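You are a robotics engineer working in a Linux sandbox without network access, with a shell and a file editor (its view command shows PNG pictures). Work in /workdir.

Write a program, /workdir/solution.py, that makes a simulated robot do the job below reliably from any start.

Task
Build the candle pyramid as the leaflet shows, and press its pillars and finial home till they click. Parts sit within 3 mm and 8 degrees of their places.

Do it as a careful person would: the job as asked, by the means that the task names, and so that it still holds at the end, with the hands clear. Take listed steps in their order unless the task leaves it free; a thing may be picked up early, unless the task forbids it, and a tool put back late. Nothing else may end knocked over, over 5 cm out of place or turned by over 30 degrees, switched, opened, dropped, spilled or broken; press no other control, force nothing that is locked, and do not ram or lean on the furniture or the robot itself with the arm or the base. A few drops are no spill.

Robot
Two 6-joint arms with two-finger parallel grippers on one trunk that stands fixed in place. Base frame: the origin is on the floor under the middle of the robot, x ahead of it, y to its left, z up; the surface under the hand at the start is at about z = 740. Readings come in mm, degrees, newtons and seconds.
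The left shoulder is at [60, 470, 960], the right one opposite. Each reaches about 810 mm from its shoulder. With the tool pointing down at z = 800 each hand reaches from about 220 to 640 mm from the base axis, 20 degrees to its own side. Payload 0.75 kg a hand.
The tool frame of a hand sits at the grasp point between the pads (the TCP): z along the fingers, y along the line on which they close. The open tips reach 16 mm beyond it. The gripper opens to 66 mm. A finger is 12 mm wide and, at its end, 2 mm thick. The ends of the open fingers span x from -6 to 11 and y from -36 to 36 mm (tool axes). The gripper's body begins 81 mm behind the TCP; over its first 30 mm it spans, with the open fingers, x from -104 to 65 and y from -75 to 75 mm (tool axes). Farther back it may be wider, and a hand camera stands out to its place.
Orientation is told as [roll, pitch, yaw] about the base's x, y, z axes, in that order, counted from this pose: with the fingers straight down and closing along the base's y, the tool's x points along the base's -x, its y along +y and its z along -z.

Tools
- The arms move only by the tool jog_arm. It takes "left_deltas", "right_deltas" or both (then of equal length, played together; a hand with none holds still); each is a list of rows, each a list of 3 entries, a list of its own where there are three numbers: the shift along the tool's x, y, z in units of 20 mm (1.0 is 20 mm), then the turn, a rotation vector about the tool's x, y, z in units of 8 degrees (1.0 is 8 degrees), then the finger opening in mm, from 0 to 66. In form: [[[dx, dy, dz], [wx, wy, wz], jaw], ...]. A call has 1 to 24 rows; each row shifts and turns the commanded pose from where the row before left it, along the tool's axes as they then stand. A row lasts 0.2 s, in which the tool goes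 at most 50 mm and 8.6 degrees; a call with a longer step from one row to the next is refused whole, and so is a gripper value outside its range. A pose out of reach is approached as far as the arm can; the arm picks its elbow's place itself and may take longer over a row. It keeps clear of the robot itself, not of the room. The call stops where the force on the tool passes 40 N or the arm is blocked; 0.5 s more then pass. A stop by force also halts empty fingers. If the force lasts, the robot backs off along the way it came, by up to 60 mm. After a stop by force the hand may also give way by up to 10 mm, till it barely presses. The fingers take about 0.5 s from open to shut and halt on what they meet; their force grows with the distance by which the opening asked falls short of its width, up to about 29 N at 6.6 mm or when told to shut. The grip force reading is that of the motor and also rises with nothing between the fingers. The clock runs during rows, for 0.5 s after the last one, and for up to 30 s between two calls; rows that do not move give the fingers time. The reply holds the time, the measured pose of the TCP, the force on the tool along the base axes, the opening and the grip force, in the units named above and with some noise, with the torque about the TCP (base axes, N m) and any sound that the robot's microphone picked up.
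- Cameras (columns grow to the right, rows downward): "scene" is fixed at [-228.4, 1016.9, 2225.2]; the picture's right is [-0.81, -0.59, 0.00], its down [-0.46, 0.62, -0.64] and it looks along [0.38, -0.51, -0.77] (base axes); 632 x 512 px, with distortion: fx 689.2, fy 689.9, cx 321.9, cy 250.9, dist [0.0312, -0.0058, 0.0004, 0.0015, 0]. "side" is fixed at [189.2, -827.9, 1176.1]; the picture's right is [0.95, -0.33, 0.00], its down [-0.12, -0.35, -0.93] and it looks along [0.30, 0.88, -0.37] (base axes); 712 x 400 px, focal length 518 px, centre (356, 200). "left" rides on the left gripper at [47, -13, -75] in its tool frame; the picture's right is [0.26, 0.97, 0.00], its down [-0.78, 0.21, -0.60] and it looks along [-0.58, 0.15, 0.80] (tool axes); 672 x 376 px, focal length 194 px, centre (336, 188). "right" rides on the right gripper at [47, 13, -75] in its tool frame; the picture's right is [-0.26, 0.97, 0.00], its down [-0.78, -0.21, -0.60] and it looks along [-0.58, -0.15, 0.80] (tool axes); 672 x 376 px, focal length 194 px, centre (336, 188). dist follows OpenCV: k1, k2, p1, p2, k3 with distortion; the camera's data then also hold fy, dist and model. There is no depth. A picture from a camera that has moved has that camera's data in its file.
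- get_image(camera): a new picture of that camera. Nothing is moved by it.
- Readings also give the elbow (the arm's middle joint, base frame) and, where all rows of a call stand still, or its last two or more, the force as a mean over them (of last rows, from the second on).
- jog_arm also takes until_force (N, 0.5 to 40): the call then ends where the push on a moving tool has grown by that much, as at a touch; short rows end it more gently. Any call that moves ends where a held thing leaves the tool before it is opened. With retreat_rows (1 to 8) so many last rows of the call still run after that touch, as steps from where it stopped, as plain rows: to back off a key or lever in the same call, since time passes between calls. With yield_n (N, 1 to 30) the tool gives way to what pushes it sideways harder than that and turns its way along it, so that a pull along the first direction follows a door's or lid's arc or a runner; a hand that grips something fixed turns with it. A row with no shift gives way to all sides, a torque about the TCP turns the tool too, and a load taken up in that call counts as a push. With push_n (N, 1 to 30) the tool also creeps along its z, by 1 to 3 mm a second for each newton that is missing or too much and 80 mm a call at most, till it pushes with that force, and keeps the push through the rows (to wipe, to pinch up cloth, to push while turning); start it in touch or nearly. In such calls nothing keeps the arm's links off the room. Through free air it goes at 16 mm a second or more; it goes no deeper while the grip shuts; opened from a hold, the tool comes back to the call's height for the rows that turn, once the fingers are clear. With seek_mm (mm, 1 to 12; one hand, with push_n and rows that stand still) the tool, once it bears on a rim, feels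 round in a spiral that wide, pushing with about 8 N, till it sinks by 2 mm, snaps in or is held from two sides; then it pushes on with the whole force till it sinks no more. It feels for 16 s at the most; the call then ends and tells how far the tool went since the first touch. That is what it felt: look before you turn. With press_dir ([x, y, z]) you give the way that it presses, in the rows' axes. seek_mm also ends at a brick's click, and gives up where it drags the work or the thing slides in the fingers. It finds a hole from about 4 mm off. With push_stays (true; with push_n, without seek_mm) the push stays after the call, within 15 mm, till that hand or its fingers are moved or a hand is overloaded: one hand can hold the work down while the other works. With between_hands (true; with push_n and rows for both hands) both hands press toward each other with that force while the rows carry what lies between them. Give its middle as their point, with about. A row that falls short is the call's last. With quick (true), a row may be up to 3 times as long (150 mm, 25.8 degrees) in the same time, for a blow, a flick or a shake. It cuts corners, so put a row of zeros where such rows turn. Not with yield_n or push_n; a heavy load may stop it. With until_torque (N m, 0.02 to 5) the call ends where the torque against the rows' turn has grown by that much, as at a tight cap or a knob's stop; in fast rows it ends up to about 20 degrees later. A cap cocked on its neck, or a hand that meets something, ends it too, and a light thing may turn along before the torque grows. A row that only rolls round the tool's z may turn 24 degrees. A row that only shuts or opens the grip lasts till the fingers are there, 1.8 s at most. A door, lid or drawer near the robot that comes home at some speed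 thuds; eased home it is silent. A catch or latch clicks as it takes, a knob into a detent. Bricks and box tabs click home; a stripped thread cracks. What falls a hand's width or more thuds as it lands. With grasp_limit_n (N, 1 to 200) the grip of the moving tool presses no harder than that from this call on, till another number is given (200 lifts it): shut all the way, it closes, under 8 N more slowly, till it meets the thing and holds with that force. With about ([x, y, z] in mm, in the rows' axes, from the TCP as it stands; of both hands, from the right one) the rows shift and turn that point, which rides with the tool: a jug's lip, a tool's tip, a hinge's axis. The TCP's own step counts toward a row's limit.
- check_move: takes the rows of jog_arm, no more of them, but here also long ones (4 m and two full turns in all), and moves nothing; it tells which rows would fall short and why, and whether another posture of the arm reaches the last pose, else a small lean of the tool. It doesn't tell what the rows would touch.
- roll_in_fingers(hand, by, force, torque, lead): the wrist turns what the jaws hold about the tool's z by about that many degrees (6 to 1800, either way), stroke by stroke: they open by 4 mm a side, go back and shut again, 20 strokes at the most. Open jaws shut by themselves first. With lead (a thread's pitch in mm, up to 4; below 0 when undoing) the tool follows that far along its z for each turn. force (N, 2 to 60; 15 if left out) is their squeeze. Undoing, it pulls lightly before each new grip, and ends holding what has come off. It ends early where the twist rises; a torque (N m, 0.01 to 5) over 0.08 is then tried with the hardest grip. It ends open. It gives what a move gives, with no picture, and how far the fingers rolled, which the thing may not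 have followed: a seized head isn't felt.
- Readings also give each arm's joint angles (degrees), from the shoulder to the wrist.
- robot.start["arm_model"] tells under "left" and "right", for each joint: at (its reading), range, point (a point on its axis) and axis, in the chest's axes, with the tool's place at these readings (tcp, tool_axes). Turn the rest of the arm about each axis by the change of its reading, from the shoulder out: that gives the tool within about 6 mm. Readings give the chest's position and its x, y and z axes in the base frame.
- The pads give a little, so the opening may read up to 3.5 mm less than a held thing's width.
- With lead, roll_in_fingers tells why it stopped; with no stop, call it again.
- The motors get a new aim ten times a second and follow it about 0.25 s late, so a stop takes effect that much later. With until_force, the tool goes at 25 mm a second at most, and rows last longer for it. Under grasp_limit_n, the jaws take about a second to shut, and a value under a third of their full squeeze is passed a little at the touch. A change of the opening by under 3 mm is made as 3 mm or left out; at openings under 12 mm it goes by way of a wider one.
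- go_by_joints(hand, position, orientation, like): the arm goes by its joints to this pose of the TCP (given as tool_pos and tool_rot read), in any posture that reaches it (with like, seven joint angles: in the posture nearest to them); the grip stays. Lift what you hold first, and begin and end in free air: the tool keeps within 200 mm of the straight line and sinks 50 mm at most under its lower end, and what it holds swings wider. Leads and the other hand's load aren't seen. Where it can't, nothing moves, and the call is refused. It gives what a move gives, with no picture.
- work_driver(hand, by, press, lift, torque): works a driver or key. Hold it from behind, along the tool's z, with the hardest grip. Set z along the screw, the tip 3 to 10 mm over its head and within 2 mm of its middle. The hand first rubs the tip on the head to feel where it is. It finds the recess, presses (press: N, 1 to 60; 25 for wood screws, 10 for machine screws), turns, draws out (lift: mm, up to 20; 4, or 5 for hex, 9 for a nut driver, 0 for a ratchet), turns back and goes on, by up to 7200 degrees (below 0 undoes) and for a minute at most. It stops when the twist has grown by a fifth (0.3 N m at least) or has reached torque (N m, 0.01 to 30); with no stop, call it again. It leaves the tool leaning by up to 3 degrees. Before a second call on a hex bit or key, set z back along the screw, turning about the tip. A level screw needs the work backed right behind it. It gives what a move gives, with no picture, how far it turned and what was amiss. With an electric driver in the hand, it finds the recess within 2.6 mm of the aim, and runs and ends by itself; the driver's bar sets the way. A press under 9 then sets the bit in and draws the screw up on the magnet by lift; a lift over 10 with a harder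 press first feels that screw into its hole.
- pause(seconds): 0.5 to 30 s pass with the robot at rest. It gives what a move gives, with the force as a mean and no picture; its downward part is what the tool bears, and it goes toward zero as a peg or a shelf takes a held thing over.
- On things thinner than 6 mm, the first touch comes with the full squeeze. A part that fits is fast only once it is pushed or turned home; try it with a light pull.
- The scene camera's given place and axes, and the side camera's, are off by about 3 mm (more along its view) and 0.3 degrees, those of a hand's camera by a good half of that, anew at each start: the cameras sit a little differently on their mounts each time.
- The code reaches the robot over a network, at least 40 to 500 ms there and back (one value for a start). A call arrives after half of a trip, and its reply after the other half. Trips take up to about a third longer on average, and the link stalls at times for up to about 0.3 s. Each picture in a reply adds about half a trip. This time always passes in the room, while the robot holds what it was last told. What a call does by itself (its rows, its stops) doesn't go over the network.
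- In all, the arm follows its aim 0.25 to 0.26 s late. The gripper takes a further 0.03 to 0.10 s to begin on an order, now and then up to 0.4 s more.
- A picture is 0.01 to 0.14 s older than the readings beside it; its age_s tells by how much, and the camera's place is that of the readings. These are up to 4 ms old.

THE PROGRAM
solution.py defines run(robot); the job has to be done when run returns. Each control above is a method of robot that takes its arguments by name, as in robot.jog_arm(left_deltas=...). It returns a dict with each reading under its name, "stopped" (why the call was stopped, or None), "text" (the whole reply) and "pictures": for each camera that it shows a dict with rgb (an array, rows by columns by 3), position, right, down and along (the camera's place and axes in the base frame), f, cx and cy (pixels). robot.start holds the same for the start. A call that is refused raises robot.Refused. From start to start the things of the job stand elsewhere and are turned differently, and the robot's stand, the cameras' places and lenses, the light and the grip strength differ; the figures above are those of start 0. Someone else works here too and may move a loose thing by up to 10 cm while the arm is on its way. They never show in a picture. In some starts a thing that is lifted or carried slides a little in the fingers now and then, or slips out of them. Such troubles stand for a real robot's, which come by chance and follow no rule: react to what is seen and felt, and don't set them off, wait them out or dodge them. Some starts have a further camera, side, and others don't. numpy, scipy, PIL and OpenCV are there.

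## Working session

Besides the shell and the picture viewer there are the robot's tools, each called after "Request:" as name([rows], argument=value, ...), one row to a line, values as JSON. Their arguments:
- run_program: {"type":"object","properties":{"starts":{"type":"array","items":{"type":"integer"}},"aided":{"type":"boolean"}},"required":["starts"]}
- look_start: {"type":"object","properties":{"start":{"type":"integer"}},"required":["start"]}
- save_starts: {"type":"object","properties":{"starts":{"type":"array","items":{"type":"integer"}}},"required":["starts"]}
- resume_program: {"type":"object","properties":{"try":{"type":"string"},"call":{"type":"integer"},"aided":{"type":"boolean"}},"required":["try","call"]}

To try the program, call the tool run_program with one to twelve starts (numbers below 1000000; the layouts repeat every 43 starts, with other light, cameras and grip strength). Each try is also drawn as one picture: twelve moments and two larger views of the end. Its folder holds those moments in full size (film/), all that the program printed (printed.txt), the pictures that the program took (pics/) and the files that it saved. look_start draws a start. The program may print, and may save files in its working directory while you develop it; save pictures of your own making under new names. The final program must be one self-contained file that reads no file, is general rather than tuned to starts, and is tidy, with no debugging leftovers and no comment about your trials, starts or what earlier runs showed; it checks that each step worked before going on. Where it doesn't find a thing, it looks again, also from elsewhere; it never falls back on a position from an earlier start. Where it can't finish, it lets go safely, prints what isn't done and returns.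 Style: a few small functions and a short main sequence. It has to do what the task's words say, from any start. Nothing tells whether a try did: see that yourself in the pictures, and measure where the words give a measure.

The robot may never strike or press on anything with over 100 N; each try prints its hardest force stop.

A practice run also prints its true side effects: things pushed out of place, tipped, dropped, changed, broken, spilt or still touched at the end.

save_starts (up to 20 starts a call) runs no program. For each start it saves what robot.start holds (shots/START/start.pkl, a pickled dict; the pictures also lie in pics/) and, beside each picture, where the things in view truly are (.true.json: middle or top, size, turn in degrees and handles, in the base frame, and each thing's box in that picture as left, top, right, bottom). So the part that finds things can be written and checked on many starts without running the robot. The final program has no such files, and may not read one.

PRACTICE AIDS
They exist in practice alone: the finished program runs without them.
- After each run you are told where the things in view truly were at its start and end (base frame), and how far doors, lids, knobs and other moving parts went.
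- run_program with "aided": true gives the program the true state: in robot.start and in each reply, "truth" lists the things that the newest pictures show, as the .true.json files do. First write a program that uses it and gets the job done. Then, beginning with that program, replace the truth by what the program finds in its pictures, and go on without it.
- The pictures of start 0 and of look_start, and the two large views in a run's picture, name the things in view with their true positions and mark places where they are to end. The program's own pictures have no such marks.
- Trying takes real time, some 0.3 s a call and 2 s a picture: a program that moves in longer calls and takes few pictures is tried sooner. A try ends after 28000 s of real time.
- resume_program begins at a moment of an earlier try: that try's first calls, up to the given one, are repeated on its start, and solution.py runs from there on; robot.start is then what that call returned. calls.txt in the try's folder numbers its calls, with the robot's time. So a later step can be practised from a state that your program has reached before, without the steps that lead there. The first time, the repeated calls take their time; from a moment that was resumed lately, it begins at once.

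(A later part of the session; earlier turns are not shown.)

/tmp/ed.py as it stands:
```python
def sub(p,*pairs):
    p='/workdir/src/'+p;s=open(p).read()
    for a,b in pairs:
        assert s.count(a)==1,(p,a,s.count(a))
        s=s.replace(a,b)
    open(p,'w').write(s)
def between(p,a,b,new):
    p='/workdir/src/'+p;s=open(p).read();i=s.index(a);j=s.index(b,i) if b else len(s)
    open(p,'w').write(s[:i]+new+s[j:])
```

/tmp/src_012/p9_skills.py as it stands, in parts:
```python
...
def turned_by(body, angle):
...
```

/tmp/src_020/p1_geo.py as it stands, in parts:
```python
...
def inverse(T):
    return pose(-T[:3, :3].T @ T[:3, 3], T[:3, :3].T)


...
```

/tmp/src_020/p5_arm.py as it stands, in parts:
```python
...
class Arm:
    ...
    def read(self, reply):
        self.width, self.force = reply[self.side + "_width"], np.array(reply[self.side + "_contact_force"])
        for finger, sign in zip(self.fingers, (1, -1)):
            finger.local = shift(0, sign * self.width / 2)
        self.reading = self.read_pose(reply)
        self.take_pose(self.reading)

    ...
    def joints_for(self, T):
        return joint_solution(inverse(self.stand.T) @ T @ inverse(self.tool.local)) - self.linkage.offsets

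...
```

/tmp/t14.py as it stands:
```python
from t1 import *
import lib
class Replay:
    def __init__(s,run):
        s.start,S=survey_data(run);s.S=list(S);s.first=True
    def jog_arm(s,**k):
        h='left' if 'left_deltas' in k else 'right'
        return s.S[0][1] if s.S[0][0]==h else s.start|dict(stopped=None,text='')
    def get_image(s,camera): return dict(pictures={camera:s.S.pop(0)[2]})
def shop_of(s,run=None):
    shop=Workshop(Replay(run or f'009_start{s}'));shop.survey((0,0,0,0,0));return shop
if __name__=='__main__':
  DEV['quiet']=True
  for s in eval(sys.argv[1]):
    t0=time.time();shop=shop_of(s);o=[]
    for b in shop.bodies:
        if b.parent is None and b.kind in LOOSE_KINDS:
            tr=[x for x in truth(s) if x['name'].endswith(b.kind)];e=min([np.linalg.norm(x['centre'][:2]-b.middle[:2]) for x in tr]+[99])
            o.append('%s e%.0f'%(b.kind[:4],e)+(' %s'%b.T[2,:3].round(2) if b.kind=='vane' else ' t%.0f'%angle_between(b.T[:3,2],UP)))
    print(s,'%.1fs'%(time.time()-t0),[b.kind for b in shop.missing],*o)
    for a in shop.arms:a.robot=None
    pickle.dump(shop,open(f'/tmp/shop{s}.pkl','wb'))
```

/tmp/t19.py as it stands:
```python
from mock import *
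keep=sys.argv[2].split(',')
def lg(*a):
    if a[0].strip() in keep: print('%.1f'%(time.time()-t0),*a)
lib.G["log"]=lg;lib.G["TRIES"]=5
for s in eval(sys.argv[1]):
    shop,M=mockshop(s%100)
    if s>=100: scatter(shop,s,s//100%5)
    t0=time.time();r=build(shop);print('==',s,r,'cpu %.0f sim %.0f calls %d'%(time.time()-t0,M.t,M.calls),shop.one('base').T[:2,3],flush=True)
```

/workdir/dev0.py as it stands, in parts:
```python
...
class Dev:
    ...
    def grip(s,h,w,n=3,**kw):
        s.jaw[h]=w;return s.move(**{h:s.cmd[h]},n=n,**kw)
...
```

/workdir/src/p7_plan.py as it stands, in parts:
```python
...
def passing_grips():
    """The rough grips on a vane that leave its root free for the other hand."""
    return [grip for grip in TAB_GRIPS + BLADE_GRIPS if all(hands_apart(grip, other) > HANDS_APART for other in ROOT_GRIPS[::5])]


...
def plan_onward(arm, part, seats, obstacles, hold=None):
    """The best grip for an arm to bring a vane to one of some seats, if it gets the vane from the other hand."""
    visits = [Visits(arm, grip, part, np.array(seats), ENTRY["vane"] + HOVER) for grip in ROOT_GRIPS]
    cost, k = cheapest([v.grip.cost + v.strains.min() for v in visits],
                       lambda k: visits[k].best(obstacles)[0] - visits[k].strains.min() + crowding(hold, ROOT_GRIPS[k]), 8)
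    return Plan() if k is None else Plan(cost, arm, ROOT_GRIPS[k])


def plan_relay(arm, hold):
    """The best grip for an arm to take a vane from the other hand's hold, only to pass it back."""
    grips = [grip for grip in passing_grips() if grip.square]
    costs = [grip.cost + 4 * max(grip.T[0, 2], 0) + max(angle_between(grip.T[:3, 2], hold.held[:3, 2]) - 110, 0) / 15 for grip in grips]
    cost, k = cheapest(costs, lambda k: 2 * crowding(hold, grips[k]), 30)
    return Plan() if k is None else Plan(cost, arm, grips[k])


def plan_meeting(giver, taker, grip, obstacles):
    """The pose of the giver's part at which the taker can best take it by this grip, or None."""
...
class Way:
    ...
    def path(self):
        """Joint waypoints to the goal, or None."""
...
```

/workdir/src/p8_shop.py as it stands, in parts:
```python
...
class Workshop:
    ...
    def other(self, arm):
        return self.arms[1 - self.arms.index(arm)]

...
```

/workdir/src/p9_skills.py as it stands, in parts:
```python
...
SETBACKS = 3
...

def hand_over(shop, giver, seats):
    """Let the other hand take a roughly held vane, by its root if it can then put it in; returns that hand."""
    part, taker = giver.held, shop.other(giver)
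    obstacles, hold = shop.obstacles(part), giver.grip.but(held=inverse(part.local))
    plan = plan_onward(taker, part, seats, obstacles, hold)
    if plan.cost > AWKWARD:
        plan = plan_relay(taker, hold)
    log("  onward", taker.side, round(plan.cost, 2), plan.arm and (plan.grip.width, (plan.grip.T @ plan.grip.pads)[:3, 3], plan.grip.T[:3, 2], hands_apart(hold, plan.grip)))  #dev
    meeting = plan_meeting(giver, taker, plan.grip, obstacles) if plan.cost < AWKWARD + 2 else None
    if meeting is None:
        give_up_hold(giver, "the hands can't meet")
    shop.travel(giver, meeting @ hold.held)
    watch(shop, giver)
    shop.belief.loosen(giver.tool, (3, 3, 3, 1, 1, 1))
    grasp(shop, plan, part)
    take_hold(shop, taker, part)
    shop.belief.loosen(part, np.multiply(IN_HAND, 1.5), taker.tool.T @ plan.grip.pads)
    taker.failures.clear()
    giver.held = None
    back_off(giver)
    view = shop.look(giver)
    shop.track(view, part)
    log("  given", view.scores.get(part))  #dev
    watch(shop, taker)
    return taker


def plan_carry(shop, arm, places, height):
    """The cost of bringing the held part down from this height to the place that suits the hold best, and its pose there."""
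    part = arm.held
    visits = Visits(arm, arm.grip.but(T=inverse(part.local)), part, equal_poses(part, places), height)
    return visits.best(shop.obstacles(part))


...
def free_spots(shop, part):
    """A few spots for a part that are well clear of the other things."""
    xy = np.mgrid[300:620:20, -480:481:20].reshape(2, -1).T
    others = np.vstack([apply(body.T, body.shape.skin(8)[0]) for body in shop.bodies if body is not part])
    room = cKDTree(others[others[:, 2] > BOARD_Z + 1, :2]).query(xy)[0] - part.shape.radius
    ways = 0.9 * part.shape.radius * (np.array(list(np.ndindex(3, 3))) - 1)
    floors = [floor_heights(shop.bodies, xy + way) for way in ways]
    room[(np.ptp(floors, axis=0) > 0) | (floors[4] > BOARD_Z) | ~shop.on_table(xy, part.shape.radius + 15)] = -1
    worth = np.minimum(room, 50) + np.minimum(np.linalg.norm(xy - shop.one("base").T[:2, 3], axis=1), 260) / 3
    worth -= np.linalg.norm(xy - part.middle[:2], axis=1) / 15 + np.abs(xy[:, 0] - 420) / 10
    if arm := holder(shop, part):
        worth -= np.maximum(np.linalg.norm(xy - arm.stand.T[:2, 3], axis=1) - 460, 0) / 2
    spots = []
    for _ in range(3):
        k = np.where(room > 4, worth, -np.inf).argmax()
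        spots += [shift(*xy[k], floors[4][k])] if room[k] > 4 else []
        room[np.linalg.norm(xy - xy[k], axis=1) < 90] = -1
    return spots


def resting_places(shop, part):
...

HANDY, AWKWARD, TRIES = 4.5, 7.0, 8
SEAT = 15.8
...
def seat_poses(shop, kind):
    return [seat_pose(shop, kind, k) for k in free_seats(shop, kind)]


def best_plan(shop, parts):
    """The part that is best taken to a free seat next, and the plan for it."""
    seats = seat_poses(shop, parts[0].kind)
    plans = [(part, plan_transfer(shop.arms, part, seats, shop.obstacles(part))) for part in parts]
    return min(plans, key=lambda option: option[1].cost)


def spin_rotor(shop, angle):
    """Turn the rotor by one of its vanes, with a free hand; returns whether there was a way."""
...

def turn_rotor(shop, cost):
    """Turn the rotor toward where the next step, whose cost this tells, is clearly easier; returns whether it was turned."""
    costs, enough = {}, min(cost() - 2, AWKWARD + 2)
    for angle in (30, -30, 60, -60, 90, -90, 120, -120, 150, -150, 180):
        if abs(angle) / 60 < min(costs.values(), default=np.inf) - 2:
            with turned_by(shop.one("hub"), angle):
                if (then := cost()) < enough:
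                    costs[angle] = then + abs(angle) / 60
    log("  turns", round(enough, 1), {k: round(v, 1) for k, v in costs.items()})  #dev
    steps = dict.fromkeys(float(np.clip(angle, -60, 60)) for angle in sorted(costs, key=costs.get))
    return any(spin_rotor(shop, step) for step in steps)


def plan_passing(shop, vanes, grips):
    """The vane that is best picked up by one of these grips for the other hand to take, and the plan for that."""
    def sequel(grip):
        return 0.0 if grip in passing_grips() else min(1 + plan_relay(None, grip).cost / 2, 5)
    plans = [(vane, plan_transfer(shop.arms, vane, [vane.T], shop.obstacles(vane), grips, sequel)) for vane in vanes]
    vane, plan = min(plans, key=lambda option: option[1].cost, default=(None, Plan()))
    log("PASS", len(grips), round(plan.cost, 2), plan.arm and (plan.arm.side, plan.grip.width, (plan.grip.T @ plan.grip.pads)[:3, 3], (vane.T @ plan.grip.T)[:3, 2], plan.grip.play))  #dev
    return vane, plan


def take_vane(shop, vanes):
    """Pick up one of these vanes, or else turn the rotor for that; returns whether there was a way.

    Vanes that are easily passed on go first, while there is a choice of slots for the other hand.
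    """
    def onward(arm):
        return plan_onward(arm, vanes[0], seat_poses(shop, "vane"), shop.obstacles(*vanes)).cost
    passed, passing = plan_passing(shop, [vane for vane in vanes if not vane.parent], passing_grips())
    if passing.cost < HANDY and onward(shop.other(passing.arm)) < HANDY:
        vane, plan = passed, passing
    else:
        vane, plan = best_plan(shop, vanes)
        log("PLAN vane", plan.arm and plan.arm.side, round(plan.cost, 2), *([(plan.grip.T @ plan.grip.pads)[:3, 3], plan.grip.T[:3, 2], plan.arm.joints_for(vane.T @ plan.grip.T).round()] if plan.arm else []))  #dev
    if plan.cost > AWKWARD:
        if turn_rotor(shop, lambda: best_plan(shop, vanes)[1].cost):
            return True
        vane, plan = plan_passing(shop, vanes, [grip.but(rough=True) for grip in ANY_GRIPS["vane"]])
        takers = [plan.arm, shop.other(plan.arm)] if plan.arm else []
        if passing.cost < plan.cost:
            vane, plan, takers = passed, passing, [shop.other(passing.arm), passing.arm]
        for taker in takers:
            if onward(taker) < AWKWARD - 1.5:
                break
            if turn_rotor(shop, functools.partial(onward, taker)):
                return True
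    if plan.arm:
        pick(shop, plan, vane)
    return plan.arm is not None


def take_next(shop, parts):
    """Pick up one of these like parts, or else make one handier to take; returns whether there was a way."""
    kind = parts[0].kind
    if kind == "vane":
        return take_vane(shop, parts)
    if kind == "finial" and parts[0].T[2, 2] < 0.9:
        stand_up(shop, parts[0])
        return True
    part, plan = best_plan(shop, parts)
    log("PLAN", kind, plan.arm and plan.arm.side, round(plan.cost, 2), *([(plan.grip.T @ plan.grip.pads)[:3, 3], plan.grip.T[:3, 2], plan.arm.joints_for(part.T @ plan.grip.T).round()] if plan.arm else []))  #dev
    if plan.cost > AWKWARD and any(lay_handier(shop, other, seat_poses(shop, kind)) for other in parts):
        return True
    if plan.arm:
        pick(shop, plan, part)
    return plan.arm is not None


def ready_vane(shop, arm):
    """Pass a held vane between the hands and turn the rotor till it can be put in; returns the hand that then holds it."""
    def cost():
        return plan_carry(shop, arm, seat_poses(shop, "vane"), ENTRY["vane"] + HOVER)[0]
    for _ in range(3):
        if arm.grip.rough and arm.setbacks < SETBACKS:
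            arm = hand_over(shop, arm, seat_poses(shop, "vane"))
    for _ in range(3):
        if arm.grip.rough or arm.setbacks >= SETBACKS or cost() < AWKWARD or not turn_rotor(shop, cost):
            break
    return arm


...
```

```bash
cd /workdir; W=260 /tmp/lg 020 433 668 674 zzzz; W=260 /tmp/lg 020 431 479 494 zzzz; cat /tmp/mock.py
```

```text
668 doubted ('vane', 23, 0.02)
668 moved? base 1361.0 0.36 -> 0.37 [0.07 0.11 0. -0. -0. -0.05]
668 moved? hub 975.0 0.35 -> 0.35 [-0.04 0.13 0.2 0.06 0.05 -0.03]
668 STEP vane 6
668 PASS 250 1.34 ('left', 1.6, array([66. , -4.65, 7.21]), array([0.15, 0.73, -0.67]), 3)
668 PLAN vane None inf
668 turns 9.0 {}
668 PASS 1586 3.14 ('left', 1.6, array([66. , -4.65, 7.21]), array([0.15, 0.73, -0.67]), 3)
668 turns 9.0 {-30: 3.5, 90: 7.4, -90: 5.2}
668 rotor -30.0 1.7320052598720774
670 doubted ('vane', 184, 0.03)
670 near vane (137, 0.44) [6.75 0.32 -33.85 -0.18 -0.09 -0.05]
670 moved? base 1495.0 0.41 -> 0.41 [0.04 -0.04 -0. -0. -0. -0.05]
670 moved? hub 1095.0 0.38 -> 0.45 YES [0.22 0.13 -0.03 -2.52 0.18 119.92]
672 near vane (162, 0.31) [-3.16 2.03 -13.08 0.81 0.21 0.5]
672 moved? base 1490.0 0.41 -> 0.42 [0.02 0.02 0. 0. 0. 0.19]
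672 moved? vane 148.0 0.32 -> 0.39 YES [0.94 0.63 -1.07 -0.7 -0.88 -0.2]
672 TROUBLE vane 6 out of reach
674 STEP vane 6
674 GIVING UP vane 6
479 doubted ('hub', 77, 0.12) ('vane', 102, 0.12) ('vane', 97, 0.04) ('vane', 80, 0.13) ('pillar', 32, 0.1) ('yoke', 95, 0.07)
479 moved? base 998.0 0.09 -> 0.14 [6.17 -6.76 0.01 0. -0. -1.08]
479 moved? hub 330.0 0.1 -> 0.14 [-0.33 0.15 -0.01 0.53 -1.37 -9.47]
479 moved? hub 364.0 0.1 -> 0.18 [-3.92 -4.06 -0.43 4.69 1.89 -0.8]
479 found base [426. -71. 756.] [0. 0.01 1.]
479 STEP vane 4
479 turns 9.0 {30: 5.3, 60: 2.7}
479 rotor 60.0 1.808433914052875
481 doubted ('vane', 307, 0.02) ('vane', 99, 0.06) ('vane', 86, 0.14)
481 near vane (99, 0.06) [7.13 3.53 -33.81 -0.3 0.19 -0.64]
481 moved? base 1164.0 0.26 -> 0.26 [0.05 0.05 0. -0. -0. 0.]
481 moved? hub 549.0 0.12 -> 0.45 YES [0.21 0.29 0.02 -0.5 0.12 -32.]
481 moved? hub 504.0 0.45 -> 0.56 YES [0.17 -0.05 -0.02 -0.24 2.16 179.51]
483 near vane (133, 0.47) [-4.28 1.36 -15.56 0.1 1.06 -0.07]
484 close [-0.36 0.03 -0.03 -0.05 -0.2 0.19]
490 >> None right hand out of reach, approached as far as the arm can: row 1 (row 1: joint 6 at its end (1 is at the shoulder); short by 5.0 mm and 1.0 degrees)
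490 TROUBLE vane 4 out of reach
491 STEP vane 4
491 turns 9.0 {-90: 8.9, -150: 4.1}
491 rotor -60.0 1.7484105306452
493 astray [0.73 0.68 0.21 -0.13 0.41 -0.64]
494 doubted ('base', 97, 0.05) ('turntable', 24, 0.0) ('hub', 255, 0.08) ('vane', 230, 0.07) ('vane', 55, 0.04) ('vane', 92, 0.03) ('pillar', 37, 0.02) ('pillar', 27, 0.14) ('yoke', 215, 0.05)
494 near vane (92, 0.02) [-2.29 8.79 -42.6 -0.98 0.66 1.42]
494 moved? base 1072.0 0.06 -> 0.07 [-3.12 3.82 -0. -0. -0. -2.85]
494 moved? hub 627.0 0.06 -> 0.09 [-0.02 0.18 0. -0.08 0.2 1.22]
494 moved? vane 80.0 0.03 -> 0.03 [2.24 -3.23 0.62 0.07 -1.33 -2.62]
494 TROUBLE vane 4 it isn't where it was
from t14 import *
class Mock:
    """kinematic robot: follows its command exactly"""
    def __init__(s,shop):
        s.shop=shop;s.cmd={a.side:joint_frames(a.aim)[-1] for a in shop.arms};s.t=0;s.calls=0;s.pushing=False;s.head=0
    def jog_arm(s,**k):
        a=[a for a in s.shop.arms if a.side+'_deltas' in k][0];h=a.side
        q=a.q
        for d,w,o in k[h+'_deltas']:
            assert np.linalg.norm(d)<=2.5 and np.linalg.norm(w)*8<=8.6,(d,w)
            s.cmd[h]=s.cmd[h]@nudged(np.eye(4),np.r_[np.array(d)*20,np.array(w)*8]);s.t+=.2
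            u=joint_solution(s.cmd[h]);mid,half=friction_band(u-friction_band(u)[0]);q=np.clip(q,u-mid-half,u-mid+half)
        s.t+=.8;s.calls+=1
        if s.pushing: q=a.q
        T=shift(*SHOULDERS[h])@joint_frames(q)[-1]
        return {h+'_tool_pos':T[:3,3],h+'_tool_rot':Rotation.from_matrix(T[:3,:3]*[-1,1,-1]).as_euler('xyz',degrees=True),h+'_width':o if o else a.grip.width-1,h+'_contact_force':[0,0,0],'stopped':None,'text':'heard: snap' if s.pushing else ''}
    Refused=KeyboardInterrupt
class SC(dict):
    def get(s,k,d=None): return (100,.6)
class V: scores=SC();arm=None
def mockshop(s):
    shop=pickle.load(open(f'/tmp/shop{s}.pkl','rb'));M=Mock(shop)
    for a in shop.arms:
        a.robot=M;a.astray=False;a.work=None;a.slipped=False;a.setbacks=0;a.failures=[];a.palm=Body('palm',np.eye(4),a.tool);a.assume(a.joints_for(own_side(a,*SURVEY[-1])));a.trim*=0;a.aim=a.q+a.lead(a.q,0);M.cmd[a.side]=joint_frames(a.aim)[-1]
    def look(arm): M.t+=.7;return V()
    shop.look=look
    for b in shop.things+[f for a in shop.arms for f in a.fingers]: b.shape=SHAPES[b.kind]
    for b in shop.all('vane'): b.local=b.local@shift(1,0,-.9)
    return shop,M
_push=Arm.push_down
def pd(a,*x): a.robot.pushing=True;_push(a,*x);a.robot.pushing=False
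Arm.push_down=pd
_lg=lib.let_go
def lg2(shop,arm,part):
    r=_lg(shop,arm,part)
    if part.parent is None and part.kind!='base': part.local=shift(0,0,3)@part.local
    return r
lib.G['let_go']=lg2
V.scores=SC();Workshop.turn_round=lambda *a:False
Workshop.follow_spin=lambda *a:None
Workshop.look_again=lambda *a:None
def scatter(shop,seed,n):
    """new random poses for the finial, hub and n loose vanes"""
    rng=np.random.default_rng(seed);board=shop.one('left board');V_=shop.all('vane')
    for v,st in zip(V_,VANE_STANDS): shop.settle(v,board,board.T@st,(1,.5,.3,2,2,2))
    loose=[V_[i] for i in rng.choice(6,n,replace=False)]+[shop.one('finial')]
    for b in loose: shop.lose(b)
    for b in loose:
        ob=Obstacles([x for x in shop.bodies if x.kind!='left board'])
        while 1:
            P=[T for T in resting_poses(b.kind) if T[2,2]<.9];xy=apply(board.T,[rng.uniform(-215,90),rng.uniform(-130,150),0])[:2]
            T=shift(*xy,floor_heights(shop.bodies,xy[None])[0])@P[rng.integers(len(P))]
            if ob.distance(b.shape,T)>3 and shop.on_table(xy[None],25)[0] and Obstacles([board]).distance(b.shape,shift(0,0,1)@T)>0: break
        shop.settle(b,None,T,(1,1,1,2,2,2))
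if __name__=='__main__':
    keep=sys.argv[2].split(',')
    def lg(*a):
        if a[0].strip() in keep: print('%.1f'%(time.time()-t0),*a)
    lib.G['log']=lg
    for s in eval(sys.argv[1]):
        shop,M=mockshop(s%100)
        if s>=100: scatter(shop,s,s//100%5)
        t0=time.time();r=build(shop);print('==',s,r,'cpu %.0f sim %.0f calls %d'%(time.time()-t0,M.t,M.calls),shop.one('base').T[:2,3],flush=True)
```

```bash
cd /workdir; export OMP_NUM_THREADS=1 OPENBLAS_NUM_THREADS=1; python3 - <<'EOF'
import sys; sys.path.insert(0,'/tmp')
from ed import *
between('p9_skills.py','def turn_rotor(','def plan_passing(','''def turn_rotor(shop, cost, most=AWKWARD - 1):
    """Turn the rotor if the next step, whose cost this tells, is awkward and would then cost this much at most."""
    for _ in range(4):
        now, costs = cost(), {}
        for angle in (30, -30, 60, -60, 90, -90, 120, -120, 150, -150, 180) if now > AWKWARD else ():
            if abs(angle) / 60 < min(costs.values(), default=np.inf) - 2:
                with turned_by(shop.one("hub"), angle):
                    if (then := cost()) < min(now - 1.5, most):
                        costs[angle] = then + abs(angle) / 60
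        now > AWKWARD and log("  turns", round(now, 1), {k: round(v, 1) for k, v in costs.items()})  #dev
        steps = dict.fromkeys(float(np.clip(angle, -60, 60)) for angle in sorted(costs, key=costs.get))
        if not any(spin_rotor(shop, step) for step in steps):
            return


''')
between('p9_skills.py','def take_vane(','def take_next(','''def plan_vane(shop, vanes):
    """The vane that is best picked up next, to be put in or passed on, and the plan for that; the rotor may be turned for it.

    Vanes that are easily passed on go first, while there is a choice of slots for the other hand.
    """
    passed, passing = plan_passing(shop, [vane for vane in vanes if not vane.parent], passing_grips())
    if passing.cost < HANDY:
        if plan_onward(shop.other(passing.arm), passed, seat_poses(shop, "vane"), shop.obstacles(passed)).cost < HANDY:
            return passed, passing
    turn_rotor(shop, lambda: best_plan(shop, vanes)[1].cost)
    vane, plan = best_plan(shop, vanes)
    log("PLAN vane", plan.arm and plan.arm.side, round(plan.cost, 2), *([(plan.grip.T @ plan.grip.pads)[:3, 3], plan.grip.T[:3, 2], plan.arm.joints_for(vane.T @ plan.grip.T).round()] if plan.arm else []))  #dev
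    if plan.cost < AWKWARD:
        return vane, plan
    return min((passed, passing), plan_passing(shop, vanes, [grip.but(rough=True) for grip in ANY_GRIPS["vane"]]),
               key=lambda option: option[1].cost)


''')
sub('p9_skills.py',('''    if kind == "vane":
        return take_vane(shop, parts)
''',''),
('''    part, plan = best_plan(shop, parts)
    log("PLAN", kind''','''    part, plan = (plan_vane if kind == "vane" else best_plan)(shop, parts)
    kind == "vane" or log("PLAN", kind'''),
('''    if plan.cost > AWKWARD and any(lay_handier''','''    if kind != "vane" and plan.cost > AWKWARD and any(lay_handier'''),
('''    def cost():
        return plan_carry(shop, arm, seat_poses(shop, "vane"), ENTRY["vane"] + HOVER)[0]
    for _ in range(3):
        if arm.grip.rough and arm.setbacks < SETBACKS:
            arm = hand_over(shop, arm, seat_poses(shop, "vane"))
    for _ in range(3):
        if arm.grip.rough or arm.setbacks >= SETBACKS or cost() < AWKWARD or not turn_rotor(shop, cost):
            break
    return arm
''','''    for _ in range(3):
        if arm.grip.rough and arm.setbacks < SETBACKS:
            arm = hand_over(shop, arm)
    if not arm.grip.rough and arm.setbacks < SETBACKS:
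        turn_rotor(shop, lambda: plan_carry(shop, arm, seat_poses(shop, "vane"), ENTRY["vane"] + HOVER)[0], AWKWARD + 2)
    return arm
'''),
('''def hand_over(shop, giver, seats):''','''def hand_over(shop, giver):'''),
('''    part, taker = giver.held, shop.other(giver)
    obstacles, hold = shop.obstacles(part), giver.grip.but(held=inverse(part.local))
    plan = plan_onward(taker, part, seats, obstacles, hold)
    if plan.cost > AWKWARD:
        plan = plan_relay(taker, hold)
''','''    part, taker = giver.held, shop.other(giver)
    hold = giver.grip.but(held=inverse(part.local))

    def onward():
        return plan_onward(taker, part, seat_poses(shop, "vane"), shop.obstacles(part), hold)
    turn_rotor(shop, lambda: onward().cost)
    if (plan := onward()).cost > AWKWARD:
        plan = plan_relay(taker, hold)
'''),
('plan_meeting(giver, taker, plan.grip, obstacles) if','plan_meeting(giver, taker, plan.grip, shop.obstacles(part)) if'),
('HANDY, AWKWARD, TRIES = 4.5, 7.0, 8','HANDY, AWKWARD, TRIES = 4.5, 7.0, 10'))
EOF
cd /tmp; sed -i 's/lib.G\["TRIES"\]=5/lib.G["TRIES"]=6/' t19.py; python3 - <<'EOF'
s=open('/tmp/mock.py').read()
s=s.replace("        if s.pushing: q=a.q\n","        if s.pushing or (a.work and a.work.kind=='finial' and a.work.seat is not None and a.grip and len(k[h+'_deltas'])>1 and abs(a.tool.T[2,3]-a.work.T[2,3]-64.5)<1.5 and a.opening==5): q=a.q\n")
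open('/tmp/mock.py','w').write(s)
EOF
(timeout 560 python3 t19.py "[1,6,18,35]" "TROUBLE,rotor,turns,handier,PASS,onward,PLAN vane,PRESS" > m1.txt 2>&1 &  timeout 560 python3 t19.py "[8,19,27,41]" "TROUBLE,rotor,turns,handier,PASS,onward,PLAN vane,PRESS" > m2.txt 2>&1; wait); cut -c1-100 m1.txt m2.txt | grep -v "PASS 250 inf"
```

```text
10.0 PRESS pillar right 0.59 [ 0.22  0.13 -0.97] [44. 37. 68. -1. 60.  7.]
10.8 PRESS pillar right 0.59 [ 0.26 -0.   -0.97] [58. 36. 70. -1. 59.  5.]
15.0 PASS 250 10.11 ('left', 10, array([-0., -0., -9.]), array([ 0.24, -0.5 , -0.83]), 3)
16.3 PLAN vane left 2.5 [ 6.   0.  12.5] [ 0.44 -0.   -0.9 ] [ -1.  50.  68. -33.  66. 100.]
16.7 PASS 250 10.11 ('left', 10, array([-0., -0., -9.]), array([ 0.24, -0.5 , -0.83]), 3)
17.5 PLAN vane left 4.24 [10.   0.  12.5] [-0.1  -0.   -0.99] [-19.  29. 105.   4.  50.  63.]
17.9 PASS 250 10.11 ('left', 10, array([-0., -0., -9.]), array([ 0.24, -0.5 , -0.83]), 3)
18.5 PLAN vane left 4.92 [10.   0.  12.5] [-0.1  -0.   -0.99] [-17.  35.  93.   4.  56.  66.]
18.9 PASS 250 10.11 ('left', 10, array([-0., -0., -9.]), array([ 0.24, -0.5 , -0.83]), 3)
21.7   turns 8.4 {60: 5.9, -60: 5.5, -90: 7.0, 120: 6.5, -120: 7.0, 150: 7.9, -150: 7.9, 180: 7.5}
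21.8   rotor -60.0 2.0481337448099115
22.4 PLAN vane left 4.54 [10.   0.  12.5] [-0.1  -0.   -0.99] [-15.  43.  79.   3.  63.  69.]
22.9 PASS 250 10.11 ('left', 10, array([-0., -0., -9.]), array([ 0.24, -0.5 , -0.83]), 3)
23.2 PLAN vane left 6.74 [10.   0.  12.5] [ 0.37 -0.   -0.93] [ -3.  61.  44. -27.  77.  91.]
23.7 PASS 250 10.11 ('left', 10, array([-0., -0., -9.]), array([ 0.24, -0.5 , -0.83]), 3)
24.2   turns inf {}
24.2 PLAN vane None inf
25.5 PASS 1586 4.09 ('left', 19, array([15. ,  0. ,  9.4]), array([-0.04, -0.33, -0.94]), 3)
26.3   turns inf {}
26.4   onward right 0.58 (1.6, array([66.  , -4.65,  7.21]), array([-0.59,  0.63,  0.51]), 13.432715
27.0   turns 8.1 {-120: 6.1, 180: 7.6}
27.1   rotor -60.0 2.8279813913439265
31.3   turns inf {-60: 5.1, -120: 6.6}
31.4   rotor -60.0 5.270881498544899
31.5   onward left 4.13 (5, array([10. ,  0. , 12.5]), array([-0.1 ,  0.  , -0.99]), 25.0)
44.2   handier finial [3, 19, 24, 27] 1.51 15.6
45.8 PRESS finial right 1.67 [-0.06  0.23 -0.97] [47. 35. 54.  8. 80. 57.]
== 1 None cpu 46 sim 771 calls 357 [413.93 -23.95]
16.5 PRESS pillar left 0.59 [-0.   -0.26 -0.97] [-54.  29.  82.  -1.  54.  -3.]
17.0 PRESS pillar right 0.59 [ 0.25  0.07 -0.97] [44. 35. 72.  3. 61. -5.]
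18.9 PASS 250 0.33 ('left', 1.6, array([66.  , -4.65,  7.21]), array([ 0.44,  0.21, -0.87]), 3)
19.1   onward right 1.31 (5, array([ 6. ,  0. , 12.5]), array([ 0.31,  0.  , -0.95]), 25.0)
21.6 PLAN vane left 2.15 [ 6.  -0.  12.5] [ 0.37 -0.   -0.93] [ -3.  45.  76. -27.  58.  93.]
22.7 PLAN vane left 4.78 [10.  -0.  12.5] [-0.1   0.   -0.99] [-21.  28. 107.   6.  48.  56.]
23.8 PLAN vane left 5.57 [ 9.5  0.8 13.8] [ 0.    0.54 -0.84] [-20.  22. 125.  20.  40.  -4.]
26.0   turns inf {-30: 5.5, -60: 5.8, 90: 6.3, -90: 6.3, 120: 6.8, 150: 7.5}
26.2   rotor -30.0 2.0961793978844097
26.7 PLAN vane left 4.99 [10.  -0.  12.5] [-0.1   0.   -0.99] [-18.  34.  95.   5.  53.  60.]
27.5   turns 9.1 {120: 6.8, 150: 7.3, 180: 8.0}
27.7   rotor 60.0 2.4877571681511363
28.4   turns inf {60: 5.8, 90: 6.3, 120: 7.0}
28.6   rotor 60.0 2.780633661576935
28.8 PLAN vane left 4.82 [10.  -0.  12.5] [-0.1   0.   -0.99] [-16.  41.  82.   5.  59.  63.]
31.0 PRESS finial right 1.85 [ 0.12 -0.21 -0.97] [ 53.  36.  51.  -4.  82. -66.]
== 6 None cpu 31 sim 761 calls 353 [413.91 -17.89]
9.9 PRESS pillar right 0.59 [ 0.25  0.07 -0.97] [46. 39. 65.  0. 62.  8.]
10.6 PRESS pillar left 0.59 [-0.13 -0.22 -0.97] [-56.  28.  83.   1.  53.  -1.]
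13.8 PASS 250 7.58 ('left', 1.6, array([50.  , -4.65,  7.21]), array([ 0.41,  0.58, -0.7 ]), 3)
15.3 PLAN vane left 2.1 [ 6.  -0.  12.5] [ 0.37 -0.   -0.93] [ -4.  47.  72. -26.  61. 101.]
16.2 PASS 250 7.58 ('left', 1.6, array([50.  , -4.65,  7.21]), array([ 0.41,  0.58, -0.7 ]), 3)
17.1 PLAN vane left 2.95 [10.  -0.  12.5] [-0.1   0.   -0.99] [-21.  28. 107.   7.  48.  66.]
18.0 PASS 250 7.58 ('left', 1.6, array([50.  , -4.65,  7.21]), array([ 0.41,  0.58, -0.7 ]), 3)
18.7 PLAN vane left 4.89 [10.  -0.  12.5] [-0.1   0.   -0.99] [-19.  35.  94.   7.  53.  69.]
19.7 PASS 250 7.58 ('left', 1.6, array([50.  , -4.65,  7.21]), array([ 0.41,  0.58, -0.7 ]), 3)
20.1 PLAN vane left 5.59 [10.  -0.  12.5] [ 0.37 -0.   -0.93] [ -5.  39.  88. -28.  53. 104.]
21.0 PASS 250 7.58 ('left', 1.6, array([50.  , -4.65,  7.21]), array([ 0.41,  0.58, -0.7 ]), 3)
22.7   turns inf {}
22.8 PLAN vane None inf
26.6 PASS 1586 6.51 ('left', 29, array([ 9.5,  0.8, 13.8]), array([ 0.23, -0.16, -0.96]), 1.5)
27.9   turns inf {}
28.1   onward right 0.03 (1.6, array([66.  , -4.65,  7.21]), array([-0.21,  0.76,  0.62]), 18.399500
29.1   turns inf {}
29.2   onward left 1.6 (10, array([ 0.,  0., -9.]), array([-0.  , -0.81,  0.59]), 25.0)
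30.0   onward right 3.87 (5, array([10. ,  0. , 12.5]), array([ 0.31,  0.  , -0.95]), 10.56540233773
31.2 PASS 250 7.58 ('left', 1.6, array([50.  , -4.65,  7.21]), array([ 0.41,  0.58, -0.7 ]), 3)
31.7   turns inf {}
31.7 PLAN vane None inf
33.9 PASS 1586 12.72 ('left', 10, array([ 0.,  0., -9.]), array([-0.16, -0.15, -0.98]), 3)
34.1   onward right 3.09 (5, array([10. ,  0. , 12.5]), array([-0.1 ,  0.  , -0.99]), 24.34276626771
57.1   handier finial [3, 16, 23, 27] 2.24 14.6
59.9 PRESS finial right 1.83 [ 0.06 -0.23 -0.97] [50. 36. 52.  7. 79. 70.]
== 18 None cpu 60 sim 780 calls 354 [407.91 -11.86]
5.3 PRESS pillar left 0.59 [ 0.07 -0.25 -0.97] [-52.  33.  75.   1.  56.   1.]
5.9 PRESS pillar left 0.59 [-0.13 -0.22 -0.97] [-57.  12. 110.   3.  42.  -6.]
10.8 PLAN vane left 1.65 [ 6.   0.  12.5] [ 0.24 -0.   -0.97] [ 10.  39.  88. -15.  56. 109.]
13.5 PLAN vane left 1.75 [ 6.   0.  12.5] [ 0.24 -0.   -0.97] [ 11.  32. 101. -17.  50. 113.]
15.5 PLAN vane left 4.07 [10.   0.  12.5] [ 0.24 -0.   -0.97] [ 25.  28. 132. -46.  53.  74.]
16.9 PLAN vane left 5.02 [10.   0.  12.5] [-0.1  -0.   -0.99] [ -8.  32. 114.  42.  54. 125.]
17.8 PLAN vane left 5.51 [ 9.5  0.8 13.8] [ 0.    0.63 -0.78] [-16.  25. 122.  -3.  52.  -4.]
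19.0   turns inf {}
19.1 PLAN vane None inf
20.2 PASS 1586 5.24 ('left', 19, array([15. ,  0. ,  9.4]), array([-0.11,  0.08, -0.99]), 3)
20.4   turns inf {}
20.4   onward right 0.29 (1.6, array([66.  , -4.65,  7.21]), array([-0.41,  0.71,  0.58]), 14.374555
21.0   onward left 4.55 (5, array([10. ,  0. , 12.5]), array([ 0.1 ,  0.  , -0.99]), 25.0)
23.6 PRESS finial left 1.01 [-0.    0.14 -0.99] [-50.  28.  66.  -7.  86.   2.]
== 35 None cpu 24 sim 693 calls 326 [354.02  78.  ]
12.9 PRESS pillar right 0.59 [ 0.22  0.13 -0.97] [63. 32. 77.  3. 57. -5.]
13.4 PRESS pillar right 0.59 [ 0.26 -0.   -0.97] [49. 30. 80.  3. 55. -4.]
20.2 PLAN vane left 1.5 [ 6.  -0.  12.5] [ 0.24 -0.   -0.97] [ -7.  42.  82. -14.  53.  89.]
22.4 PLAN vane left 2.19 [ 6.  -0.  12.5] [-0.03  0.   -1.  ] [-20.  24. 115.   6.  40.  64.]
24.3 PLAN vane left 2.49 [ 6.  -0.  12.5] [-0.1   0.   -0.99] [-26.  20. 123.  11.  39.  54.]
26.0 PLAN vane left 3.49 [10.  -0.  12.5] [ 0.24 -0.   -0.97] [ -8.  34.  96. -15.  46.  90.]
26.9 PLAN vane left 4.15 [10.  -0.  12.5] [ 0.24 -0.   -0.97] [-10.  28. 108. -17.  40.  91.]
27.4 PLAN vane left 4.72 [10.  -0.  12.5] [-0.1   0.   -0.99] [-31.  15. 131.  11.  35.  48.]
30.1 PRESS finial right 1.15 [ 0.12  0.07 -0.99] [ 59.  34.  55.  -4.  86. -45.]
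== 8 None cpu 30 sim 649 calls 307 [347.93 -17.95]
10.5 PRESS pillar right 0.59 [ 0.18  0.18 -0.97] [42. 34. 73.  7. 58. -7.]
11.3 PRESS pillar left 0.59 [-0.18 -0.18 -0.97] [-58.  33.  75.   0.  57.  -6.]
15.4 PLAN vane left 2.59 [10.   0.  12.5] [ 0.5   0.   -0.87] [ -3.  55.  60. -36.  64.  96.]
17.4 PLAN vane left 5.66 [ 9.5  0.8 13.8] [ 0.    0.71 -0.71] [-34.  60.  55.  -3.  32.  16.]
24.9   turns 7.1 {}
25.4 PLAN vane left 7.15 [ 9.5  0.8 13.8] [ 0.    0.71 -0.71] [-38.  24. 136. 112.  34.  27.]
31.9 PASS 1586 2.85 ('left', 5, array([ 6. ,  0. , 12.5]), array([ 0.03, -0.24, -0.97]), 1.0)
35.1   turns inf {}
35.4   onward right 1.36 (1.6, array([66.  , -4.65,  7.21]), array([-0.  ,  0.77,  0.63]), 25.0)
36.3   turns inf {}
36.5   onward left 1.6 (10, array([ 0.,  0., -9.]), array([-0.  , -0.81,  0.59]), 25.0)
37.3   onward right 2.32 (5, array([10. ,  0. , 12.5]), array([ 0.17,  0.  , -0.98]), 10.83971910161
42.7   turns 7.1 {}
43.1 PLAN vane left 7.15 [ 9.5  0.8 13.8] [ 0.    0.71 -0.71] [-38.  24. 136. 112.  34.  27.]
47.9 PASS 1586 2.86 ('left', 5, array([ 6. ,  0. , 12.5]), array([ 0.03, -0.24, -0.97]), 1.0)
50.8   turns inf {}
51.0   onward right 1.36 (1.6, array([66.  , -4.65,  7.21]), array([0.  , 0.77, 0.63]), 25.0)
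51.8   turns inf {}
51.9   onward left 1.6 (10, array([ 0.,  0., -9.]), array([-0.  , -0.81,  0.59]), 25.0)
52.5   onward right 2.71 (5, array([10. ,  0. , 12.5]), array([ 0.17,  0.  , -0.98]), 10.81790234487
55.0   turns 7.1 {}
55.2 PLAN vane left 7.15 [ 9.5  0.8 13.8] [ 0.    0.71 -0.71] [-38.  24. 136. 112.  34.  27.]
57.5 PASS 1586 2.89 ('left', 5, array([ 6. ,  0. , 12.5]), array([ 0.03, -0.24, -0.97]), 1.0)
59.4   turns inf {}
59.5   onward right 1.36 (1.6, array([66.  , -4.65,  7.21]), array([-0.  ,  0.77,  0.63]), 25.0)
60.3   turns inf {}
60.5   onward left 1.6 (10, array([ 0.,  0., -9.]), array([-0.  , -0.81,  0.59]), 25.0)
61.4   onward right 2.94 (5, array([10. ,  0. , 12.5]), array([-0.03,  0.  , -1.  ]), 10.56668719200
63.3   turns inf {}
63.3 PLAN vane None inf
65.5 PASS 1586 2.48 ('left', 1.6, array([50.  ,  4.65, 14.79]), array([-0.73, -0.3 , -0.62]), 3)
66.8   turns inf {}
66.9   onward right 1.82 (10, array([ 0.,  0., -9.]), array([-0.  , -0.81,  0.59]), 12.7992108109301
68.0   turns inf {}
68.0   onward left 0.03 (1.6, array([66.  , -4.65,  7.21]), array([-0.21,  0.76,  0.62]), 25.0)
69.2   onward right 3.28 (5, array([10. ,  0. , 12.5]), array([-0.1 ,  0.  , -0.99]), 25.0)
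73.8 PRESS finial right 1.34 [-0.07 -0.12 -0.99] [ 51.  35.  52.   1.  85. -63.]
== 19 None cpu 74 sim 946 calls 413 [407.97 -41.97]
21.4 PRESS pillar right 0.59 [ 0.25  0.07 -0.97] [47. 41. 60.  1. 63. -5.]
21.9 PRESS pillar left 0.59 [-0.   -0.26 -0.97] [-55.  28.  84.   1.  55.  -7.]
24.1 PASS 250 2.1 ('left', 10, array([-0.,  0., -9.]), array([ 0.3 , -0.02, -0.95]), 3)
24.3   onward right 1.99 (5, array([ 6. ,  0. , 12.5]), array([ 0.31,  0.  , -0.95]), 8.324550986215
26.0 PLAN vane left 2.01 [ 6.   0.  12.5] [ 0.31  0.   -0.95] [ -5.  56.  55. -20.  72.  93.]
26.8 PLAN vane left 6.19 [10.   0.  12.5] [-0.1   0.   -0.99] [-19.  25. 113.   8.  46.  66.]
28.8   turns 9.1 {30: 3.7, -30: 4.2, 60: 5.5, -60: 5.5, 90: 5.2, -90: 4.7}
29.0   rotor 30.0 2.5670056171337388
29.6 PLAN vane left 3.25 [10.   0.  12.5] [-0.1   0.   -0.99] [-18.  31. 101.   7.  51.  69.]
30.1 PLAN vane left 4.82 [10.   0.  12.5] [ 0.31  0.   -0.95] [ -6.  45.  75. -21.  63.  96.]
30.9   turns inf {30: 6.0, 60: 4.8, -60: 5.9, -90: 6.0, 120: 5.3, -120: 6.8}
31.1   rotor 60.0 2.5731760711263507
31.2 PLAN vane left 3.75 [10.   0.  12.5] [-0.1   0.   -0.99] [-17.  38.  87.   7.  57.  71.]
32.2 PRESS finial right 2.12 [ 0.09 -0.33 -0.94] [ 58.  36.  53. -13.  74. -51.]
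== 27 None cpu 32 sim 701 calls 330 [413.86   0.17]
6.9 PRESS pillar right 0.59 [ 0.26  0.   -0.97] [62. 40. 62.  4. 63. -5.]
7.3 PRESS pillar right 0.59 [ 0.25  0.07 -0.97] [50. 31. 79.  4. 55. -2.]
10.9 PLAN vane left 1.54 [ 6.  -0.  12.5] [ 0.24  0.   -0.97] [ -7.  47.  71. -18.  60.  86.]
12.5 PLAN vane left 1.62 [ 6.  -0.  12.5] [ 0.24  0.   -0.97] [ -8.  39.  87. -19.  52.  88.]
14.0 PLAN vane left 2.52 [10.  -0.  12.5] [-0.03  0.   -1.  ] [-22.  22. 119.   1.  40.  61.]
15.1 PLAN vane left 2.63 [10.  -0.  12.5] [-0.03  0.   -1.  ] [-19.  27. 108.   1.  45.  64.]
15.6 PLAN vane left 2.8 [10.  -0.  12.5] [ 0.17  0.   -0.98] [-11.  32. 100. -15.  46.  83.]
16.1   turns inf {30: 3.4, -30: 4.3, 60: 3.6, -60: 3.6}
16.5   rotor 30.0 1.925921835457408
16.7 PLAN vane left 2.93 [10.  -0.  12.5] [-0.1   0.   -0.99] [-28.  18. 128.   7.  38.  50.]
27.6   handier finial [3, 17, 23, 27] 3.67 15.6
29.7 PRESS finial left 1.29 [-0.07 -0.12 -0.99] [-58.  35.  54.   2.  84.  66.]
== 41 None cpu 30 sim 677 calls 322 [359.9    6.07]
```

```bash
cd /workdir; export OMP_NUM_THREADS=1 OPENBLAS_NUM_THREADS=1; python3 - <<'EOF'
import sys; sys.path.insert(0,'/tmp')
from ed import *
sub('p9_skills.py',('''    if plan.cost < AWKWARD:
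        return vane, plan
''','''    if plan.cost < AWKWARD + 1:
        return vane, plan
'''))
EOF
cat /tmp/t71.py /tmp/t70.py; for s in $(seq 430 441); do echo $s $(tail -1 runs/020_start$s/out.txt | cut -d']' -f1); done; cd /tmp; (timeout 500 python3 t71.py "['020_start431','020_start440','020_start430','020_start433']" > s1.txt 2>&1 & timeout 500 python3 t71.py "['020_start432','020_start434','020_start435','020_start436']" > s2.txt 2>&1; wait); cut -c1-200 s1.txt s2.txt
```

```text
from t14 import *
DEV['quiet']=True
runs=eval(sys.argv[1])
for run in runs:
    shop=Workshop(Replay(run));keep={}
    _s=shop.search
    def search(views,*a,**k): keep['v']=views;return _s(views,*a,**k)
    shop.search=search
    t0=time.time();shop.survey((0,0,0,0,0));base=shop.one('base');views=shop.placed(keep['v'])
    out=[]
    for v in views:
        c,sh=matches(v,[b for b in shop.bodies]+v.hand,[base])[base];out.append('%d:%.2f'%(c,sh))
    print(run,'%.0fs'%(time.time()-t0),base.middle[:2].round(),*out[:6],'|',*out[6:],flush=True)
from ck import *
np.set_printoptions(precision=2,suppress=True,linewidth=200)
for n in (599,614):
    shop,M=ckshop('020',440,n)
    f=shop.one('finial');print(n,f.middle,f.T[:3,2],'base',shop.one('base').T[:3,3],'board',shop.one('left board').T[:3,3],'leaflet',shop.one('leaflet').T[:3,3])
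    print('outline',np.array(shop.outline).round().tolist())
    print('spots',[T[:3,3] for T in free_spots(shop,f)])
    pl=resting_places(shop,f);up=[T for T in pl if T[2,2]>.99]
    print('up',plan_aside(shop,f,up).cost)
    ob=shop.obstacles(f)
    print([ (T[:2,3].round().tolist(),round(T[2,2],1),round(bearing(T[:3,2])),round(plan_transfer(shop.arms,Body('finial',T),up,ob).cost,1), round(plan_aside(shop,f,[T]).cost,1)) for T in pl])
430 [671 953 5007
431 [684 1200 6407
432 [626 863 4506
433 [735 1080 5920
434 [685 1032 5333
435 [708 948 4918
436 [736 1162 5658
437 [663 932 4727
438 [578 760 4189
439 [719 1221 6189
440 [841 1369 6634
441 [657 867 4681
020_start431 15s [599. -20.] 381:0.10 412:0.14 570:0.13 394:0.17 220:0.33 210:0.42 | 301:0.72 408:0.72 454:0.74 252:0.74 213:0.61 195:0.55
020_start440 16s [561.  63.] 185:0.51 332:0.43 332:0.58 96:0.75 196:0.38 157:0.35 | 514:0.52 445:0.53 613:0.50 473:0.53 241:0.55 233:0.53
020_start430 16s [577.  40.] 167:0.69 341:0.71 419:0.75 238:0.57 174:0.54 179:0.49 | 447:0.71 429:0.73 548:0.69 437:0.72 222:0.64 230:0.62
020_start433 14s [497.  33.] 185:0.76 322:0.72 493:0.72 318:0.65 199:0.64 117:0.62 | 293:0.67 371:0.69 611:0.64 359:0.70 228:0.59 231:0.56
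020_start432 16s [542.  73.] 183:0.70 369:0.69 271:0.76 99:0.71 195:0.50 186:0.55 | 412:0.74 467:0.74 646:0.71 455:0.73 247:0.69 237:0.65
020_start434 13s [488. 122.] 58:0.74 147:0.77 128:0.81 0:0.00 176:0.56 166:0.63 | 509:0.63 524:0.69 595:0.50 535:0.66 271:0.63 270:0.58
020_start435 11s [554.  44.] 165:0.65 323:0.66 405:0.69 228:0.58 197:0.46 181:0.46 | 435:0.74 445:0.74 628:0.70 447:0.73 229:0.69 236:0.69
020_start436 15s [558. -54.] 463:0.72 441:0.72 615:0.63 470:0.58 226:0.56 225:0.55 | 188:0.74 368:0.74 383:0.77 214:0.78 205:0.67 199:0.63
```

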